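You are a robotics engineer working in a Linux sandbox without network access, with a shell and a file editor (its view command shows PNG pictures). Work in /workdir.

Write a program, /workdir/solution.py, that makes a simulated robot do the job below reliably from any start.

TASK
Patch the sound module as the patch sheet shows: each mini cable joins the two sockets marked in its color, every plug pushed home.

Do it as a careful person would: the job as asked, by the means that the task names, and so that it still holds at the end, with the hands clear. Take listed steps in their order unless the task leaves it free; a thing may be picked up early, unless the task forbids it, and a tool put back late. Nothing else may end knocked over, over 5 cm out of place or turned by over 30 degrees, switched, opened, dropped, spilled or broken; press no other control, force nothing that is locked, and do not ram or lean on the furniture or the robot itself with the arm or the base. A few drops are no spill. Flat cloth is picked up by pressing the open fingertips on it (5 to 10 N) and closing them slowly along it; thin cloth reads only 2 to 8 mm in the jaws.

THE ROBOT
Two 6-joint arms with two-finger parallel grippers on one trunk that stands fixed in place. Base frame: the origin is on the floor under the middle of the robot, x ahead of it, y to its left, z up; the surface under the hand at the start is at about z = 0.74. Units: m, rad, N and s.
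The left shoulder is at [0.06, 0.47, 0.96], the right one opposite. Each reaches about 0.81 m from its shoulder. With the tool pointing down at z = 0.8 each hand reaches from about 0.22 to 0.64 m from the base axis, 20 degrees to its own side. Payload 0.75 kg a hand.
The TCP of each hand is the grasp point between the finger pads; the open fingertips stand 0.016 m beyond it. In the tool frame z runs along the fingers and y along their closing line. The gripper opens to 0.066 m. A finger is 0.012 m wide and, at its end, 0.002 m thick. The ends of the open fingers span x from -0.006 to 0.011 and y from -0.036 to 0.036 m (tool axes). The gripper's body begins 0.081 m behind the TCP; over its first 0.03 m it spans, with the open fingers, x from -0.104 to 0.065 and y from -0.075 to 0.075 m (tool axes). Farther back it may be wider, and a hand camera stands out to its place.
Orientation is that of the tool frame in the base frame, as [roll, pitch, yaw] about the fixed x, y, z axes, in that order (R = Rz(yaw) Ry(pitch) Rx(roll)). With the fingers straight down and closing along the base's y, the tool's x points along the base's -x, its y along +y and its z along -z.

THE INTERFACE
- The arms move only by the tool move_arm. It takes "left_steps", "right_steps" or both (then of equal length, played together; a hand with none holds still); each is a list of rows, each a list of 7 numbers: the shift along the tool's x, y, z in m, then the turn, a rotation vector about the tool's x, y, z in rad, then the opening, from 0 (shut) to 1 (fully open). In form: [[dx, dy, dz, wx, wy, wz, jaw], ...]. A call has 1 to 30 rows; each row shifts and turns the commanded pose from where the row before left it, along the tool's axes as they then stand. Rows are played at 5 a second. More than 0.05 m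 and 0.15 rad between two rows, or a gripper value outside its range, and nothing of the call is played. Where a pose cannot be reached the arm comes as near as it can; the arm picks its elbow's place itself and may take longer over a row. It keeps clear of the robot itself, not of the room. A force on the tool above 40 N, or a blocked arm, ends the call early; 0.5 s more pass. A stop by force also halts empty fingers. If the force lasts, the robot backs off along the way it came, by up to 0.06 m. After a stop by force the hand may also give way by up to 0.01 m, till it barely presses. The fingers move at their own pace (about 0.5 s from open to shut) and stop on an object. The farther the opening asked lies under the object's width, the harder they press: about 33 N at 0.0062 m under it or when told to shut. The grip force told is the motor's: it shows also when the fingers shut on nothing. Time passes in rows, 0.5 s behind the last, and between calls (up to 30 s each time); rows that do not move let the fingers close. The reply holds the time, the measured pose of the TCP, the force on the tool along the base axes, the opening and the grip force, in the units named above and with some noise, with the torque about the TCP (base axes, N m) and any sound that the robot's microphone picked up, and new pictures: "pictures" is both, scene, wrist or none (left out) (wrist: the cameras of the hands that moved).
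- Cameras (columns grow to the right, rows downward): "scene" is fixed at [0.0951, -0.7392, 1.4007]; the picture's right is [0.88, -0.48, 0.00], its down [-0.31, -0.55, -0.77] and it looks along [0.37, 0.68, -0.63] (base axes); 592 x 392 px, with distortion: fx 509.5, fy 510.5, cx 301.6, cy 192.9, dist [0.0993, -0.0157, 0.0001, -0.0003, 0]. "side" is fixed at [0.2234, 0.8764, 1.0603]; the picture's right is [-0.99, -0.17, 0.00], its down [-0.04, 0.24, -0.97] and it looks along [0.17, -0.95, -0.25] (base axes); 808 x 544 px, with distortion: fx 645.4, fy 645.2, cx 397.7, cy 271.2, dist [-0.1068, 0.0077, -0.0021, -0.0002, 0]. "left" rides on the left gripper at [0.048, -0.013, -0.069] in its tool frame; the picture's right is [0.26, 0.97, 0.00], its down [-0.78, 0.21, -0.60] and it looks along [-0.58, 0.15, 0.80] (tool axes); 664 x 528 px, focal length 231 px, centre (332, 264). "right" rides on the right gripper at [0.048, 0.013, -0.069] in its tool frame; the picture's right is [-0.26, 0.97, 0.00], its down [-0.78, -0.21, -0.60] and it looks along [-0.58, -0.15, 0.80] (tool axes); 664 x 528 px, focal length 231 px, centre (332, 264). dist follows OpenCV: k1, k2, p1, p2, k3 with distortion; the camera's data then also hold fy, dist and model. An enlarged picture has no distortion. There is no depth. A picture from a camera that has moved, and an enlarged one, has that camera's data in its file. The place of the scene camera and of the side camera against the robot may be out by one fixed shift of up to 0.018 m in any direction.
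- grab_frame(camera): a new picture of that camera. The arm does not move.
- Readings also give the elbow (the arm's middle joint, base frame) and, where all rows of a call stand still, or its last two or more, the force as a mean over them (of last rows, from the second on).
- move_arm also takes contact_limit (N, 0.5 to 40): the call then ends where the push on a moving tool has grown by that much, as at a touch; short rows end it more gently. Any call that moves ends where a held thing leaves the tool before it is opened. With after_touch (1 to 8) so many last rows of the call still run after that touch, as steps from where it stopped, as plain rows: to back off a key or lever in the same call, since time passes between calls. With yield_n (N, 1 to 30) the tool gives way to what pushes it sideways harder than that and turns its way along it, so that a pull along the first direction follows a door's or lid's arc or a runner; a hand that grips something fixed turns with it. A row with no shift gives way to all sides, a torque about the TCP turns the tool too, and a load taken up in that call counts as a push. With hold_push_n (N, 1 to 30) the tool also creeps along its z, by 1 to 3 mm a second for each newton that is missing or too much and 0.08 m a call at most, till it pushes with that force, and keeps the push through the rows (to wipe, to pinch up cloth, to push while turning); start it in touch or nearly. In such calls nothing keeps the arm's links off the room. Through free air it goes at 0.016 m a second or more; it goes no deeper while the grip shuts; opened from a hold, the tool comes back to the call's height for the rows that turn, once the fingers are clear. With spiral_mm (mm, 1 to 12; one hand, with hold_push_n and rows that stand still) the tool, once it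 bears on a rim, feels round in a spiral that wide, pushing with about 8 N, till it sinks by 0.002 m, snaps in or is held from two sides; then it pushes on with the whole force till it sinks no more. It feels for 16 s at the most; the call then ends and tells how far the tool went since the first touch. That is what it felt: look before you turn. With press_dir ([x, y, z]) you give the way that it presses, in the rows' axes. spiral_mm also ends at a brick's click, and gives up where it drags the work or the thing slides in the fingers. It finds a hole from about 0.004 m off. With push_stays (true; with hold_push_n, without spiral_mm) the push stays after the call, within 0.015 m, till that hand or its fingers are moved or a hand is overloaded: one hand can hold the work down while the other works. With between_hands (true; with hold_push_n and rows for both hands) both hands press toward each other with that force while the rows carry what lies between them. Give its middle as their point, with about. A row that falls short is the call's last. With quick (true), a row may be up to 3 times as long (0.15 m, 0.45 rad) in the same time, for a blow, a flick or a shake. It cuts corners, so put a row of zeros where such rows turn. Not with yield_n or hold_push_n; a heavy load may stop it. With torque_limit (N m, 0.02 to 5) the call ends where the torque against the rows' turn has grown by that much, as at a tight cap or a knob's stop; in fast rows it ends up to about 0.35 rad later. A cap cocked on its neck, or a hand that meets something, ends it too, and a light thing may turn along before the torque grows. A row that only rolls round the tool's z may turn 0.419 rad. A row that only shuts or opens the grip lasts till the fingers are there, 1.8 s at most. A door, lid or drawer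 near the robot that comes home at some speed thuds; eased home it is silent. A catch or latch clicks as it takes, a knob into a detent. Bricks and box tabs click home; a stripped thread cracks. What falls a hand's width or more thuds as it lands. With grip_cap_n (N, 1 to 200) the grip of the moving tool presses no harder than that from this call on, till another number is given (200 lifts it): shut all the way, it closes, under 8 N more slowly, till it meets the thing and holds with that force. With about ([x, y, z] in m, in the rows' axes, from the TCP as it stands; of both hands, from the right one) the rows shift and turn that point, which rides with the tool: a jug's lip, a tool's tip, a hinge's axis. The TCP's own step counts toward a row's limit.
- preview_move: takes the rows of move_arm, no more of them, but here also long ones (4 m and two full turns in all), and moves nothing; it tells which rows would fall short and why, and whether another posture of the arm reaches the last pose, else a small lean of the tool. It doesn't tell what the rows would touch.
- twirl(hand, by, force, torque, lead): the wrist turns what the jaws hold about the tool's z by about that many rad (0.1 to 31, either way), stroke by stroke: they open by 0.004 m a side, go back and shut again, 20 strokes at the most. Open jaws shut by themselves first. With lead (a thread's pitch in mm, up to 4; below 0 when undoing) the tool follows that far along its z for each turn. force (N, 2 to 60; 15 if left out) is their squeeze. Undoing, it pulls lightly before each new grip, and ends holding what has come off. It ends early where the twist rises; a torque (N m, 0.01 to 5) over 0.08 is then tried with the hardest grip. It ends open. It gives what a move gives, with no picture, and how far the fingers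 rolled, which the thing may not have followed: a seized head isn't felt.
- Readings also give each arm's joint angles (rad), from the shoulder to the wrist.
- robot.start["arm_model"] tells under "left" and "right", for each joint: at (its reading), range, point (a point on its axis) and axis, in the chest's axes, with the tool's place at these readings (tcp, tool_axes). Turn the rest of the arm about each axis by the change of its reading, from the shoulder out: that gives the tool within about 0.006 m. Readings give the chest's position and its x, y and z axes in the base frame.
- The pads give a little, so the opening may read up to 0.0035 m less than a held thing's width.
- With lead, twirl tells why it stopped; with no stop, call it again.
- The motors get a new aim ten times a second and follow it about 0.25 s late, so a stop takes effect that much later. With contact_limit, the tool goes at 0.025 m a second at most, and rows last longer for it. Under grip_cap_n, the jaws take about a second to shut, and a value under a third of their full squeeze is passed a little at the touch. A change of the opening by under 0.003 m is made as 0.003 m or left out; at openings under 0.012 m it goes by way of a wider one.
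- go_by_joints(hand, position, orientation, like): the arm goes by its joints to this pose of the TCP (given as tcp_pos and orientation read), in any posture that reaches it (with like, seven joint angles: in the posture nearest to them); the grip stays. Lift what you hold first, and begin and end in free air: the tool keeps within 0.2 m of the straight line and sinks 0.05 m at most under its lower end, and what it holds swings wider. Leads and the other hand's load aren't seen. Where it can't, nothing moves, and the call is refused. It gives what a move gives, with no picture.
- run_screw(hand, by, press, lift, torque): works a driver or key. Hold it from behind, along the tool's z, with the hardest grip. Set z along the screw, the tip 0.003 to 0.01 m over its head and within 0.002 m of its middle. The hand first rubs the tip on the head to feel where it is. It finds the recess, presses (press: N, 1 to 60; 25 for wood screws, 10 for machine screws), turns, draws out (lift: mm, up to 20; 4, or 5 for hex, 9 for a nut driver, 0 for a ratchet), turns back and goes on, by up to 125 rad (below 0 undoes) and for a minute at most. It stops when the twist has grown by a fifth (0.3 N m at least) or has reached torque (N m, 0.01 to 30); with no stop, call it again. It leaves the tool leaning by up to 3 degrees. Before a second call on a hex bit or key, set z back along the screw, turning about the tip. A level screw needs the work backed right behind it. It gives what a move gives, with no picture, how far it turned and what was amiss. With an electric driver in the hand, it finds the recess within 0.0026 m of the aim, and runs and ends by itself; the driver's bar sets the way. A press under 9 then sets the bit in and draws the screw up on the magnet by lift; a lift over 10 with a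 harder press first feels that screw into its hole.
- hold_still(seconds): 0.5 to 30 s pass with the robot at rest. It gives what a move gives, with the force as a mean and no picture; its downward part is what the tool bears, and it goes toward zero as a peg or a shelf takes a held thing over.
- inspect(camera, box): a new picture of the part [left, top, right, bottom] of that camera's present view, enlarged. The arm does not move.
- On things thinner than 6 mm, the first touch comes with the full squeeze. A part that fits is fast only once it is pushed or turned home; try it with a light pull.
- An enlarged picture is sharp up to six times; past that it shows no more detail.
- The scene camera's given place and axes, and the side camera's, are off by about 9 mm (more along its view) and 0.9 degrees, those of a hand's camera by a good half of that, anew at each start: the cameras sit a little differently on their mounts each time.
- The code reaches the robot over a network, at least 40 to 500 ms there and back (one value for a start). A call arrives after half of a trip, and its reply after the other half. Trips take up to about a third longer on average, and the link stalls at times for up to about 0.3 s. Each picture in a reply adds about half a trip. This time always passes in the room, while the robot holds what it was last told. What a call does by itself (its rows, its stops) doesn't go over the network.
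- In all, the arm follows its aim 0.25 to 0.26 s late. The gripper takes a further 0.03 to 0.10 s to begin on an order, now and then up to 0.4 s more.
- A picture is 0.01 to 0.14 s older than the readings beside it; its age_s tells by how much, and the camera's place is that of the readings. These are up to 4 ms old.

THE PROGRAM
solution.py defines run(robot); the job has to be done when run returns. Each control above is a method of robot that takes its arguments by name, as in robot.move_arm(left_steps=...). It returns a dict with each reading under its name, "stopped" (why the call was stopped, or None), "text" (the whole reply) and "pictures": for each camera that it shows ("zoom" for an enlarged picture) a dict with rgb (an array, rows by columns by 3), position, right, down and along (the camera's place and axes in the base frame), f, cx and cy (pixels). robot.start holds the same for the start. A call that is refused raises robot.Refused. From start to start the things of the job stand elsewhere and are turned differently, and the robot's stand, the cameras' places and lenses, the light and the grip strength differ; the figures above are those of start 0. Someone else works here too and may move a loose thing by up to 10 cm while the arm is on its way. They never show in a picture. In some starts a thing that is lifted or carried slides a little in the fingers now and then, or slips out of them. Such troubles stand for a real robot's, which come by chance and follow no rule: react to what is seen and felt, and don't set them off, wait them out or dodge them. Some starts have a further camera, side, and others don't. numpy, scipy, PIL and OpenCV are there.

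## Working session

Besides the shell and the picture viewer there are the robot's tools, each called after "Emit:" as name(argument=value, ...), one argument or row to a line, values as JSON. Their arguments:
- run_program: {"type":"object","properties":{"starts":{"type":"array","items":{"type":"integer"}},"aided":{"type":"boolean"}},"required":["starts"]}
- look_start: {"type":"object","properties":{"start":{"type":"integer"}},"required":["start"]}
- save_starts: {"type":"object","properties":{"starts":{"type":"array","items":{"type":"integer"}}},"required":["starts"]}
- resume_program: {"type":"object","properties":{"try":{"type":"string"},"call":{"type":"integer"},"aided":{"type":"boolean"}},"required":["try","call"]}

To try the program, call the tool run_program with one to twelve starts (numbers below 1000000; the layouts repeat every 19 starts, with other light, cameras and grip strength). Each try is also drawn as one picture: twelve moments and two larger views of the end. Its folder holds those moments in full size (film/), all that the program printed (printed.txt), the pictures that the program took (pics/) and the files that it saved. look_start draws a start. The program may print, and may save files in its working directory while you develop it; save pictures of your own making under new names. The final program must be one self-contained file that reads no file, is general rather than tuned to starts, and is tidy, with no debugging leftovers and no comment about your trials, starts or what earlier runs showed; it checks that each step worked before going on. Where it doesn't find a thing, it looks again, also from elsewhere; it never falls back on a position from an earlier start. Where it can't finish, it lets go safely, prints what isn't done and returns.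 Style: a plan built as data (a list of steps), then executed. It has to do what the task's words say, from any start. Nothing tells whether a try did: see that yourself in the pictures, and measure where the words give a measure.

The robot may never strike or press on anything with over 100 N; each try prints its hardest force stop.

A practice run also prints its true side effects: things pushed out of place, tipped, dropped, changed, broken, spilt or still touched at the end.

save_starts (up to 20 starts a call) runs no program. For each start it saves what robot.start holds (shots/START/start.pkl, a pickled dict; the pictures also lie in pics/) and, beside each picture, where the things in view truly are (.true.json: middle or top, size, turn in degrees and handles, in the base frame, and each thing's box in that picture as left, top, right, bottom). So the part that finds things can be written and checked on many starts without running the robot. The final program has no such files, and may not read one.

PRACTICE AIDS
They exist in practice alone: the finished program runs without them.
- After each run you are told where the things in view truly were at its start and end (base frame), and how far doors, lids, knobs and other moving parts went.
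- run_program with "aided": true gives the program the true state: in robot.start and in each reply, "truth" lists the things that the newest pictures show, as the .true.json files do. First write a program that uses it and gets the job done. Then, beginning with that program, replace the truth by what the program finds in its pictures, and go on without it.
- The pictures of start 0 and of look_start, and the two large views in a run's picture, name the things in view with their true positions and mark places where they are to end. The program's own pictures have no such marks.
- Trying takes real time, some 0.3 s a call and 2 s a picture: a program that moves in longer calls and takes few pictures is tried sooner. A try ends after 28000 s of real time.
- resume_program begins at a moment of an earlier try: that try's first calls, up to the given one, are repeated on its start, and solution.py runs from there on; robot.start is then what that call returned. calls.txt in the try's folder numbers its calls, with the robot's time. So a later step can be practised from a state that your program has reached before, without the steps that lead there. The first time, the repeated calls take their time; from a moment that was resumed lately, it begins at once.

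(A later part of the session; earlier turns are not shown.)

View /workdir/v/b.png

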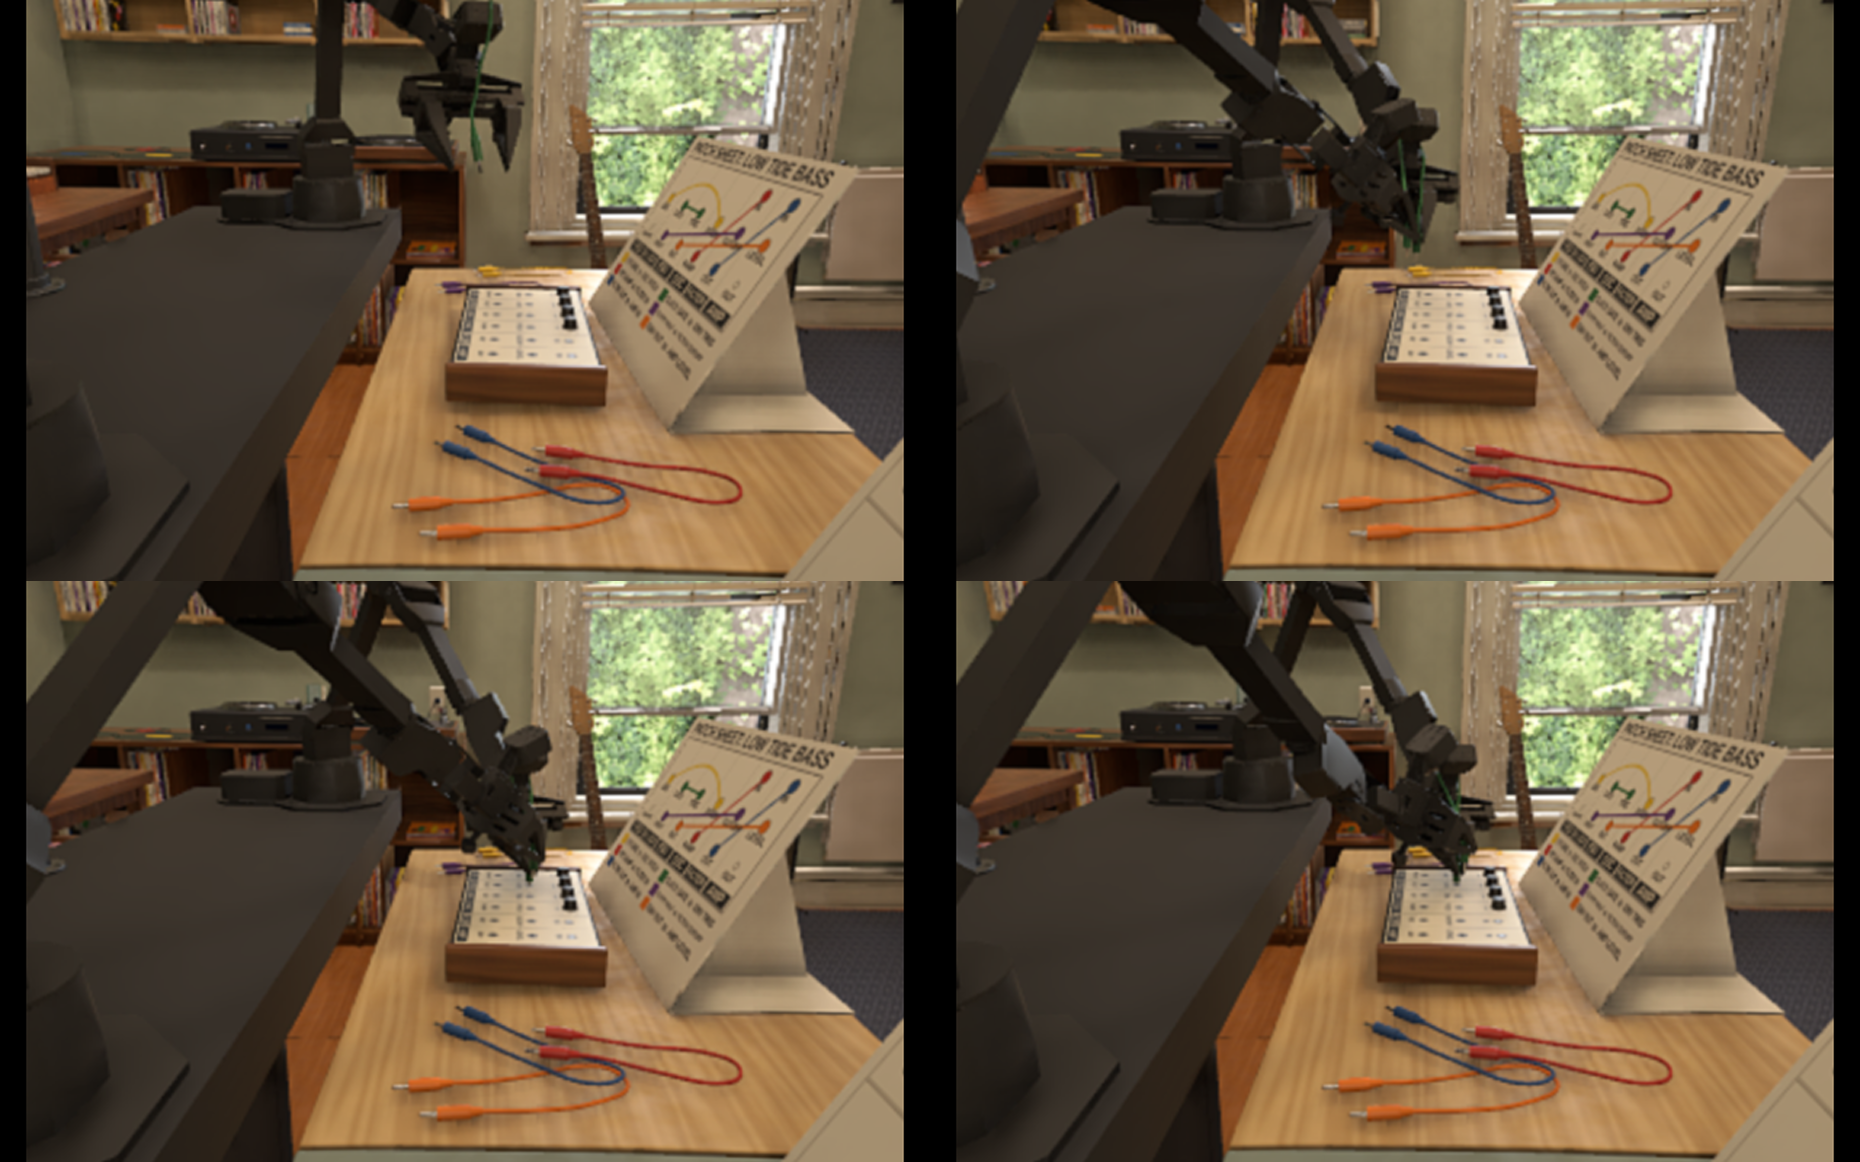

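```bash
cd /workdir && wc -l src/*.py dev/*.py && cat src/a_geometry.py src/b_arm.py
```

```text
   95 src/a_geometry.py
  119 src/b_arm.py
   82 src/c_picture.py
  194 src/d_board.py
  136 src/e_plug.py
   60 src/f_world.py
  190 src/g_rig.py
  120 src/h_survey.py
  302 src/i_hold.py
  224 src/j_socket.py
   89 src/k_job.py
    7 src/l_run.py
    7 dev/d1.py
   25 dev/d2.py
   54 dev/hook.py
   34 dev/k.py
    6 dev/r.py
   33 dev/survey0.py
 1777 total
import collections
import contextlib
import functools
import itertools

import cv2
import numpy as np
from scipy.spatial.transform import Rotation

HANDS = ("left", "right")
OTHER = {"left": "right", "right": "left"}
SIDE = {"left": 1, "right": -1}
X, Y, Z = np.eye(3)
DEG = np.pi / 180


class Trouble(Exception):
    """A step did not have its effect."""


# ------------------------------------------------------------------ geometry

def length(v):
    return np.linalg.norm(v, axis=-1)


def unit(v):
    return v / np.maximum(length(v), 1e-12)[..., None]


def frame(rotation=np.eye(3), position=(0, 0, 0)):
    """A 4 x 4 pose, or a stack of them."""
    stack = np.broadcast_shapes(np.shape(rotation)[:-2], np.shape(position)[:-1])
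    pose = np.zeros(stack + (4, 4))
    pose[..., :3, :3], pose[..., :3, 3], pose[..., 3, 3] = rotation, position, 1
    return pose


def shift(vector):
    return frame(position=vector)


def inverse(pose):
    return np.linalg.inv(pose)


def carry(pose, points):
    """Points given in a frame, expressed in that frame's parent."""
    return np.asarray(points) @ pose[:3, :3].T + pose[:3, 3]


def rotation(vector):
    vector = np.asarray(vector, float)
    matrices = Rotation.from_rotvec(vector.reshape(-1, 3)).as_matrix()
    return matrices.reshape(vector.shape + (3,))


def about(axis, angle):
    return rotation(np.multiply.outer(angle, axis))


def rotation_vector(pose):
    return Rotation.from_matrix(pose[..., :3, :3]).as_rotvec()


def aligning(a, b):
    """The smallest rotation that takes direction a to direction b."""
    normal = np.cross(a, b) + 1e-9 * X
    return rotation(unit(normal) * np.arctan2(length(normal), np.dot(a, b)))


def blend(a, b, parts):
    """Poses at the given parts of the straight way from pose a to pose b."""
    turn = np.multiply.outer(parts, rotation_vector(inverse(a) @ b))
    way = np.multiply.outer(parts, b[:3, 3] - a[:3, 3])
    return frame(a[:3, :3] @ rotation(turn), a[:3, 3] + way)


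def attitude(heading, pitch, roll=0.0):
    """Tool axes: fingers raised from straight down by pitch, toward heading."""
    return about(Z, heading) @ about(Y, np.pi - pitch) @ about(Z, roll)


def combinations(*choices):
    """One flat array for each list of choices, covering all their combinations."""
    return [grid.ravel() for grid in np.meshgrid(*choices, indexing="ij")]


def retracted(pose, distance):
    return pose @ shift(-distance * Z)


def level(direction):
    return unit(direction * (1, 1, 0))


# ---------------------------------------------------------------------- arms

UPPER_ARM, FOREARM, HAND = np.hypot(0.3, 0.06), 0.3, 0.2
ELBOW_OFFSET = np.arctan2(0.06, 0.3)
# Working ranges: the elbow and the wrist stay bent, away from their singularities.
JOINT_LOW = np.array([-2.6, -1.5, ELBOW_OFFSET + 0.3, -2.95, 0.25, -2.95])
JOINT_HIGH = np.array([2.6, 1.17, 2.9, 2.95, 2.1, 2.95])
# How far friction lets each joint rest behind its command, and how that grows with each metre of reach.
JOINT_PLAY = np.array([0.003, 0.010, 0.009, 0.004, 0.005, 0.004])
LOAD_PLAY = np.array([0, 0.027, 0, 0, 0, 0])
JOINT_STIFFNESS = np.array([160, 215, 440, 52, 110, 50])
SHOULDER, WRIST = np.array([0, 1, 0, 0, 0, 0]), np.array([0, 0, 0, 1, 1, 1])
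FULL_OPENING = 0.066
FINGER_END, FINGER_MIDDLE = 0.016, 0.0045
BODY_SPHERES = 10


def hand_spheres(side, opening):
    """Spheres (x, y, z, radius) that cover a hand, in its tool frame: first its body, then its fingers."""
    spheres = [(0, 0, -0.14, 0.04), (0, 0, -0.19, 0.036),
               (0.054, -0.014 * side, -0.078, 0.016), (0.036, -0.013 * side, -0.092, 0.012),
               (-0.087, 0, -0.116, 0.026), (-0.05, 0, -0.118, 0.022)]
    spheres += [(0, y, -0.103, 0.027) for y in (-0.052, -0.018, 0.018, 0.052)]
    for z, radius in ((0.012, 0.004), (0.002, 0.007), (-0.012, 0.011), (-0.032, 0.017), (-0.058, 0.023)):
        aside = opening / 2 + 0.7 * radius - 0.002
        spheres += [(FINGER_MIDDLE, sign * aside, z, radius) for sign in (-1, 1)]
    return np.array(spheres)


class Arm:
    """One arm's kinematics and its latest readings."""

    def __init__(self, name, start):
        self.name, self.side = name, SIDE[name]
        self.shoulder = np.array(start["chest position"]) + (0.06, 0.47 * self.side, 0)
        self.lead = np.zeros(6)
        self.jaw = 1.0
        self.grip = None
        self.read(start)
        self.lens = Picture(start["pictures"][name])
        self.mount = inverse(self.pose) @ self.lens.pose
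        self.home = self.solve(frame(attitude(-0.5 * self.side, 25 * DEG), (0.3, 0.24 * self.side, 1.1)))[0]

    def read(self, reply):
        turn = Rotation.from_euler("xyz", reply[self.name + "_orientation"])
        self.pose = frame(turn.as_matrix(), reply[self.name + "_tcp_pos"])
        self.joints = self.solve(self.pose)[0]
        self.opening = reply[self.name + "_opening"]
        self.force = np.array(reply[self.name + "_wrist_force"])  # DEV

    def links(self, joints):
        """The tool's pose and the elbow's place for joint angles."""
        q = np.moveaxis(joints, -1, 0)
        waist = about(Z, q[0])
        upper, fore = waist @ about(Y, q[1] + ELBOW_OFFSET), waist @ about(Y, q[1] + q[2])
        tool = fore @ about(Z, q[3]) @ about(Y, q[4]) @ about(Z, q[5])
        elbow = self.shoulder + UPPER_ARM * upper[..., 2]
        return frame(tool, elbow + FOREARM * fore[..., 2] + HAND * tool[..., 2]), elbow

    def solve(self, pose):
        """Joint angles for a tool pose, and their least margin (negative: out of reach)."""
        wrist = pose[..., :3, 3] - HAND * pose[..., :3, 2] - self.shoulder
        cosine = (length(wrist) ** 2 - UPPER_ARM ** 2 - FOREARM ** 2) / (2 * UPPER_ARM * FOREARM)
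        bend = np.arccos(np.clip(cosine, -1, 1))
        waist = np.arctan2(wrist[..., 1], wrist[..., 0])
        lean = (np.arctan2(length(wrist[..., :2]), wrist[..., 2])
                - np.arctan2(FOREARM * np.sin(bend), UPPER_ARM + FOREARM * np.cos(bend)))
        w = about(Y, -lean - bend) @ about(Z, -waist) @ pose[..., :3, :3]
        joints = np.stack([waist, lean - ELBOW_OFFSET, bend + ELBOW_OFFSET,
                           np.arctan2(w[..., 1, 2], w[..., 0, 2]),
                           np.arccos(np.clip(w[..., 2, 2], -1, 1)),
                           np.arctan2(w[..., 2, 1], -w[..., 2, 0])], -1)
        return joints, np.minimum(joints - JOINT_LOW, JOINT_HIGH - joints).min(-1)

    def spheres(self, joints, opening=None):
        """Centres and radii of spheres that cover the hand and the arm."""
        pose, elbow = self.links(joints)
        hand = hand_spheres(self.side, self.opening if opening is None else opening)
        centres = hand[:, :3] @ np.swapaxes(pose[..., :3, :3], -1, -2) + pose[..., None, :3, 3]
        wrist = pose[..., :3, 3] - HAND * pose[..., :3, 2]
        arm = [wrist + (elbow - wrist) * part for part in (0.2, 0.4, 0.6, 0.8, 1)]
        return np.concatenate([centres, np.stack(arm, -2)], -2), np.r_[hand[:, 3], [0.04] * len(arm)]

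    def play(self, joints):
        reach = UPPER_ARM * np.sin(joints[1] + ELBOW_OFFSET) + FOREARM * np.sin(joints[1] + joints[2])
        return JOINT_PLAY + LOAD_PLAY * reach

    def aims(self, track):
        """Joint commands for a track, from the present one on: each joint is led by its play."""
        aims, lead = [self.joints + self.lead], self.lead
        for before, joints in zip([self.joints, *track], track):
            lead = np.clip(lead + 10 * (joints - before), -self.play(joints), self.play(joints))
            aims.append(joints + lead)
        return np.array(aims)

    def follow(self, before, aims):
        """Tell from where a free move has ended how far each joint's command now leads it."""
        errors, play, joints = np.linspace(-0.05, 0.05, 101)[:, None], self.play(self.joints), before
        for aim in aims:
            joints = np.clip(joints, aim + errors - play, aim + errors + play)
        best = ((abs(joints - self.joints) - 0.002).clip(0) + 0.3 * abs(errors)).argmin(0)
        self.lead = aims[-1] + errors[best, 0] - self.joints

    def slopes(self, point):
        """How a point of the tool, given in its frame, moves with each joint: one row a joint."""
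        places = self.links(self.joints + 1e-6 * np.eye(7, 6))[0][:, :3] @ (*point, 1)
        return (places[:6] - places[6]) / 1e-6

    def give(self, force):
        """How far the joints give way when the tool exerts a force."""
        return self.slopes((0, 0, 0)) @ force / JOINT_STIFFNESS

    def steps(self, track):
        """Shifts and turns, in the tool's axes, from each pose of a joint track to the next."""
        poses = self.links(track)[0]
        steps = inverse(poses[:-1]) @ poses[1:]
        return np.c_[steps[:, :3, 3], rotation_vector(steps)]
```

```bash
cd /workdir && cat src/c_picture.py src/d_board.py
```

```text
# ------------------------------------------------------------------ pictures

# Colours as (log red/green, log blue/green).
COLOURS = {"green": (-0.29, -0.42), "yellow": (0.28, -1.12), "red": (1.0, -0.26),
           "purple": (0.38, 0.35), "blue": (-0.15, 0.19), "orange": (0.7, -0.9)}
BACKGROUND = [(0.04, -0.05), (0.12, -0.22), (0.26, -0.48), (0.38, -0.62), (0.47, -0.5), (0.3, -0.25), (0, -0.25)]


def sample(image, pixels):
    """The image's values at pixel positions of any array shape."""
    shape = pixels.shape[:-1]
    grid = np.clip(pixels, -1e4, 1e4).astype(np.float32).reshape(-1, shape[-1], 2)
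    values = cv2.remap(image, grid[..., 0], grid[..., 1], cv2.INTER_LINEAR, borderMode=cv2.BORDER_REPLICATE)
    return values.reshape(shape + image.shape[2:])


def blur(image, sigma):
    return cv2.GaussianBlur(image.astype(np.float32), (0, 0), sigma)


def peaks(scores, offsets):
    """For each row of scores: the offset of its peak, between samples, and the peak's height."""
    k = np.clip(scores.argmax(1), 1, len(offsets) - 2)
    before, top, after = (scores[np.arange(len(k)), k + i] for i in (-1, 0, 1))
    part = np.clip(0.5 * (before - after) / np.minimum(before - 2 * top + after, -1e-9), -1, 1)
    return offsets[k] + part * (offsets[1] - offsets[0]), top


def colour_tables():
    """For each colour, a table from chroma (50 cells a unit, 0 in the middle) to likeness, 0 to 1."""
    chroma = np.stack(np.meshgrid(*[np.arange(-100, 101) / 50] * 2), -1)[:, :, None]
    gaps = {name: length(chroma - np.outer((0.8, 1, 1.2), colour)).min(2) for name, colour in COLOURS.items()}
    background = length(chroma - BACKGROUND).min(2)
    rivals = {name: np.min([background] + [gaps[other] for other in gaps if other != name], 0) for name in gaps}
    return {name: np.clip(0.5 + 1.1 * (rivals[name] - gaps[name]) / (rivals[name] + gaps[name]), 0, 1).astype(np.float32)
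            for name in gaps}


COLOUR_TABLES = colour_tables()


class Picture:
    """A hand camera's picture, with its pinhole model and its pose in the base frame."""

    def __init__(self, data):
        self.rgb, self.focus = data["rgb"], data["f"]
        self.centre = np.array([data["cx"], data["cy"]]) - 0.5
        self.size = np.array(self.rgb.shape[1::-1])
        axes = Rotation.from_matrix(np.transpose([data["right"], data["down"], data["along"]]))
        self.pose = frame(axes.as_matrix(), data["position"])
        self.smooth = blur(self.rgb, 0.8) + 12
        self.level = 0.5 * (self.smooth.min(2) + self.smooth.mean(2))
        self.hidden = np.zeros(self.level.shape, np.uint8)

    def pixel(self, points):
        return points[..., :2] / np.maximum(points[..., 2:], 1e-4) * self.focus + self.centre

    def ray(self, pixels):
        slope = (pixels - self.centre) / self.focus
        return unit(np.concatenate([slope, np.ones_like(slope[..., :1])], -1))

    def slope(self, points, across):
        """How far points move across the picture, in given directions, per metre of their shift."""
        depth = points[:, 2:]
        return np.c_[across, -(across * points[:, :2]).sum(1, keepdims=True) / depth] * self.focus / depth

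    def shows(self, pixels, border=1):
        return ((pixels >= border) & (pixels <= self.size - 1 - border)).all(-1)

    def hide(self, corners):
        """Mark what lies behind the hull of these points as hidden."""
        cv2.fillConvexPoly(self.hidden, cv2.convexHull(self.pixel(corners).round().astype(np.int32)), 1)

    def clear(self, pixels):
        return sample(self.hidden, pixels) == 0

    def likeness(self, colour):
        """How much each pixel looks like this colour, from 0 to 1."""
        chroma = np.log(self.smooth[..., ::2] / self.smooth[..., 1:2])
        return sample(COLOUR_TABLES[colour], 100 + 50 * chroma)


# ------------------------------------------- the panel, the sheet, the fingers

TABLE_Z, PANEL_Z = 0.74, 0.785
SHEET_SLOPE, SHEET_FOOT, SHEET_TOP, SHEET_SIDE = 61 * DEG, -0.204, 0.097, 0.21
# Sockets as (row, column): row 0 is at the front, column 0 on the left.
SOCKETS = [(row, column) for row in range(3) for column in range(6) if row < 2 or column > 3]


def edge(start, end, light, count):
    """Rows of (point, tangent, direction to the light side) along a straight edge."""
    return np.c_[np.linspace(start, end, count), np.tile([*unit(np.subtract(end, start)), *light], (count, 1))]


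def edge_pixels(picture, pose, edges):
    """Pixels of edge points, their normals in the picture, and pixels per metre across them."""
    points, tangents, light = edges[:, :3], edges[:, 3:6], edges[:, 6:]
    seen = picture.pixel(carry(pose, points))
    across = unit((picture.pixel(carry(pose, points + 1e-4 * tangents)) - seen)[:, ::-1] * (1, -1))
    scale = ((picture.pixel(carry(pose, points + 1e-4 * light)) - seen) * across).sum(1) * 1e4
    return seen, across * np.sign(scale)[:, None], abs(scale)


def fit_edges(picture, pose, edges, reaches, stiffness=(1e4,) * 3 + (1e2,) * 3, anchor=None):
    """Pull a rigid model's edges onto the picture's: its pose in the camera, hits and hit rate."""
    offsets = np.linspace(-1, 1, 25)
    for reach in reaches:
        seen, across, scale = edge_pixels(picture, pose, edges)
        shown = picture.shows(seen, 4) & (carry(pose, edges[:, :3])[:, 2] > 0.02) & picture.clear(seen)
        if shown.sum() < 20:
            return pose, 0, 0
        points, seen, across = edges[shown, :3], seen[shown], across[shown]
        span = np.maximum(scale[shown] * reach, 2.5)
        line = seen[:, None] + across[:, None] * np.outer(span, offsets)[..., None]
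        light, dark = (sample(picture.level, line + sign * across[:, None]) for sign in (1, -1))
        rise = (light - dark) / light.mean(1, keepdims=True)
        offset, strength = peaks(rise * (1 - 0.4 * offsets ** 2), offsets)
        found, sharp = seen + across * (offset * span)[:, None], strength > 0.08
        for narrowing in 0.7 ** np.arange(6):
            placed = carry(pose, points)
            miss = ((found - picture.pixel(placed)) * across).sum(1)
            slope = picture.slope(placed, across)
            weight = sharp / (1 + (miss / np.maximum(0.4, 0.5 * span * narrowing)) ** 2) ** 2
            pose = stepped(pose, np.c_[slope, np.cross(placed, slope)], miss, weight, stiffness, anchor)
    hits = sharp & (abs(miss) < 0.8)
    return pose, hits.sum(), np.average(hits, weights=scale[shown].clip(1, 4000))


def stepped(pose, slopes, misses, weights, stiffness, anchor=None):
    """The pose after one least-squares step; a stiffness holds it toward the anchor."""
    drift = np.eye(4) if anchor is None else pose @ inverse(anchor)
    pull = slopes.T * weights
    step = np.linalg.solve(pull @ slopes + np.diag(stiffness),
                           pull @ misses - stiffness * np.r_[drift[:3, 3], rotation_vector(drift)])
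    return frame(rotation(step[3:]), step[:3]) @ pose


class Board:
    """A light, flat face with the sockets as dark dots, column lines, headers and a border.

    Its frame has x along the columns, y to the left and z out of the face.
    """

    def __init__(self, pitch, radius, header, back, side):
        self.pitch, self.radius = np.array(pitch), radius
        self.dots = np.array([[(r - 1) * pitch[0], (2.5 - c) * pitch[1], 0] for r, c in SOCKETS])
        turns = about(Z, np.arange(16) * np.pi / 8)
        edges = [np.c_[dot + radius * turns[..., 0], turns[..., 1], turns[..., 0]] for dot in self.dots]
        front, rear = header + 0.004, back - 0.005
        for sign in (-1, 1):
            for y in np.arange(-2, 3) * pitch[1] + sign * 0.0004:
                edges.append(edge((front, y, 0), (rear, y, 0), sign * Y, 10))
            edges.append(edge((front, sign * side, 0), (rear, sign * side, 0), -sign * Y, 20))
        for y in (np.arange(6) - 2.5) * pitch[1]:
            edges.append(edge((header, y - 0.4 * pitch[1], 0), (header, y + 0.4 * pitch[1], 0), X, 8))
        self.edges = np.vstack(edges + [edge((back, -0.95 * side, 0), (back, 0.95 * side, 0), -X, 30)])

    def dot(self, socket):
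        return self.dots[SOCKETS.index(socket)]

    def fit(self, picture, pose):
        return fit_edges(picture, pose, self.edges, (0.003, 0.002, 0.001, 0.001))

    def dark_dots(self, picture, guess, spread):
        """Places in the guessed plane where the picture shows dots of the right size."""
        cell = self.radius / 6
        half = self.pitch * (1.6, 3.1) + spread
        x, y = np.meshgrid(*(np.arange(-h, h, cell / 2) for h in half), indexing="ij")
        pixels = picture.pixel(carry(guess, np.stack([x, y, 0 * x], -1)))
        flat = np.where(picture.shows(pixels), np.log(sample(picture.level, pixels)), 0)
        flat = blur(cv2.resize(flat, None, fx=0.5, fy=0.5, interpolation=cv2.INTER_AREA), 0.8)
        cells = np.stack(np.indices(flat.shape)[::-1], -1)
        contrast = np.sort([sample(flat, cells + 8.5 * way) - sample(flat, cells + 4 * way)
                            for way in about(Z, np.arange(12) * np.pi / 6)[:, :2, 0]], 0).clip(None, 0.6)
        score = contrast[1] - 0.3 * (contrast[10] - contrast[1]) + 0.1 * contrast.mean(0).clip(0)
        tops = np.argwhere((score == cv2.dilate(score, np.ones((11, 11)))) & (score > 0.04))
        return (tops[np.argsort(-score[tuple(tops.T)])[:40]] + 0.25) * cell - half

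    @staticmethod
    def pose_from_dots(picture, guess, dots, pixels):
        pose, dots, across = guess, np.repeat(dots, 2, 0), np.tile(np.eye(2), (len(dots), 1))
        for narrowing in 0.6 ** np.arange(8):
            placed = carry(pose, dots)
            metres = placed[:, 2] / picture.focus
            miss = ((np.repeat(pixels, 2, 0) - picture.pixel(placed)) * across).sum(1) * metres
            slope = picture.slope(placed, across) * metres[:, None]
            weight = 1 / (1 + (miss / (0.03 * narrowing + 0.001)) ** 2)
            pose = stepped(pose, np.c_[slope, np.cross(placed, slope)], miss, weight, (1e-3,) * 3 + (1e-4,) * 3, guess)
        return pose

    def settle(self, picture, pose, pixels):
        """Fit the board from a rough pose: first to the nearest of the dots at these pixels, then to edges."""
        rays, eye = picture.ray(pixels) @ pose[:3, :3], inverse(pose)[:3, 3]
        gaps = length(self.dots[:, None] - eye + rays * eye[2] / rays[:, 2:])
        near = gaps.min(1, initial=1) < 0.011
        if near.sum() >= 4:
            pose = self.pose_from_dots(picture, pose, self.dots[near], pixels[gaps.argmin(1)[near]])
        return self.fit(picture, pose)

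    def find(self, picture, guess, spread, marks=()):
        """The board's pose in the camera's frame, within spread of the guess, or None.

        marks are pairs of a point on the board and the colour that it has.
        """
        places = self.dark_dots(picture, guess, spread)
        pixels = picture.pixel(carry(guess, np.c_[places, np.zeros(len(places))]))
        seen, model = places @ (1, 1j), self.dots[:, :2] @ (1, 1j)
        matches = set()
        for a, b in itertools.permutations(seen, 2):
            twist = (b - a) / (1j * self.pitch[1])
            if abs(abs(twist) - 1) > 0.25 or abs(np.angle(twist)) > 0.45:
                continue
            for dot in model[abs(model - a) < 1.3 * spread]:
                gaps = abs((a + twist * (model - dot))[:, None] - seen)
                near = gaps.min(1) < 0.005 + 0.05 * abs(model - dot)
                if near.sum() >= 3:
                    matches.add(tuple(np.where(near, gaps.argmin(1), -1)))
        steps = [step for step in (seen[:5, None] - model).ravel() if abs(step) < min(spread, 0.045)]
        starts = [guess @ shift((step.real, step.imag, 0)) for step in [0j] + steps[:5]]
        starts += [self.pose_from_dots(picture, guess, self.dots[match >= 0], pixels[match[match >= 0]])
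                   for match in map(np.array, sorted(matches, key=lambda m: m.count(-1))[:4])]
        likeness = {colour: picture.likeness(colour) for _, colour in marks}

        def merit(fit):
            spots = [(picture.pixel(carry(fit[0], [point])), colour) for point, colour in marks]
            shares = [sample(likeness[colour], spot)[0] for spot, colour in spots if picture.shows(spot) & picture.clear(spot)]
            return fit[1] * fit[2] * (0.3 + np.mean(shares + [0.5]))

        def best_of(starts):
            return max([fit for start in starts for fit in (self.fit(picture, start), self.settle(picture, start, pixels))], key=merit)

        best = best_of(starts)
        # The pattern repeats: where the guess is loose, the neighbouring readings must fit worse.
        for _ in range(4 if spread > 0.02 else 0):
            rival = best_of([best[0] @ shift([*step, 0]) for step in [(0, 1), (0, -1), (1, 0), (-1, 0)] * self.pitch])
            if merit(rival) <= merit(best):
                break
            best = rival
        self.last = best  # DEV
        return best[0] if best[1] >= (70 if spread > 0.02 else 30) and best[2] >= 0.45 else None


PANEL = Board((0.046, 0.048), 0.0061, header=-0.0761, back=0.073, side=0.1485)
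SHEET = Board((0.0472, 0.0622), 0.0085, header=-0.0747, back=0.064, side=0.188)


def finger_edges(opening, sign):
    """The outline of one finger's end as the hand's camera sees it, in the tool frame."""
    edges = np.vstack([edge((0.0008, 0, 0.016), (0.0075, 0, 0.016), Z, 6),
                       edge((-0.0013, 0, 0.014), (-0.0071, 0, -0.019), -X, 14),
                       edge((0.0117, -0.0012, 0.010), (0.0155, 0.0042, -0.006), X + Y, 10)])
    edges[:, 1] += opening / 2
    return edges * np.tile((1, sign, 1), 3)


def finger_corners(opening, sign):
    """Points whose hull is what one finger hides from the hand's camera."""
    corners = np.array([(-0.001, 0, 0.0165), (0.009, 0, 0.0165), (-0.013, 0, -0.052),
                        (0.023, 0.015, -0.038), (0, 0.04, -0.05)])
    return (corners + opening / 2 * Y) * (1, sign, 1)


def find_mount(picture, mount, opening):
    """The camera's true pose in the tool frame, from where it sees the open fingertips; or None."""
    edges = np.vstack([finger_edges(opening, sign) for sign in (-1, 1)])
    tool = inverse(mount)
    across = 3 * edge_pixels(picture, tool, edges)[1]
    shifts = np.transpose(combinations(*[np.linspace(-0.012, 0.012, 19)] * 3))
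    pixels = picture.pixel(carry(tool, edges[:, :3]) + shifts[:, None])
    contrast = np.log(sample(picture.level, pixels + across) / sample(picture.level, pixels - across))
    best = shift(shifts[contrast.clip(-0.5, 0.7).sum(1).argmax()]) @ tool
    pose, _, rate = fit_edges(picture, best, edges, (0.002, 0.001, 0.001), (1e4,) * 3 + (5e3,) * 3, tool)
    return inverse(pose) if rate > 0.7 else None
```

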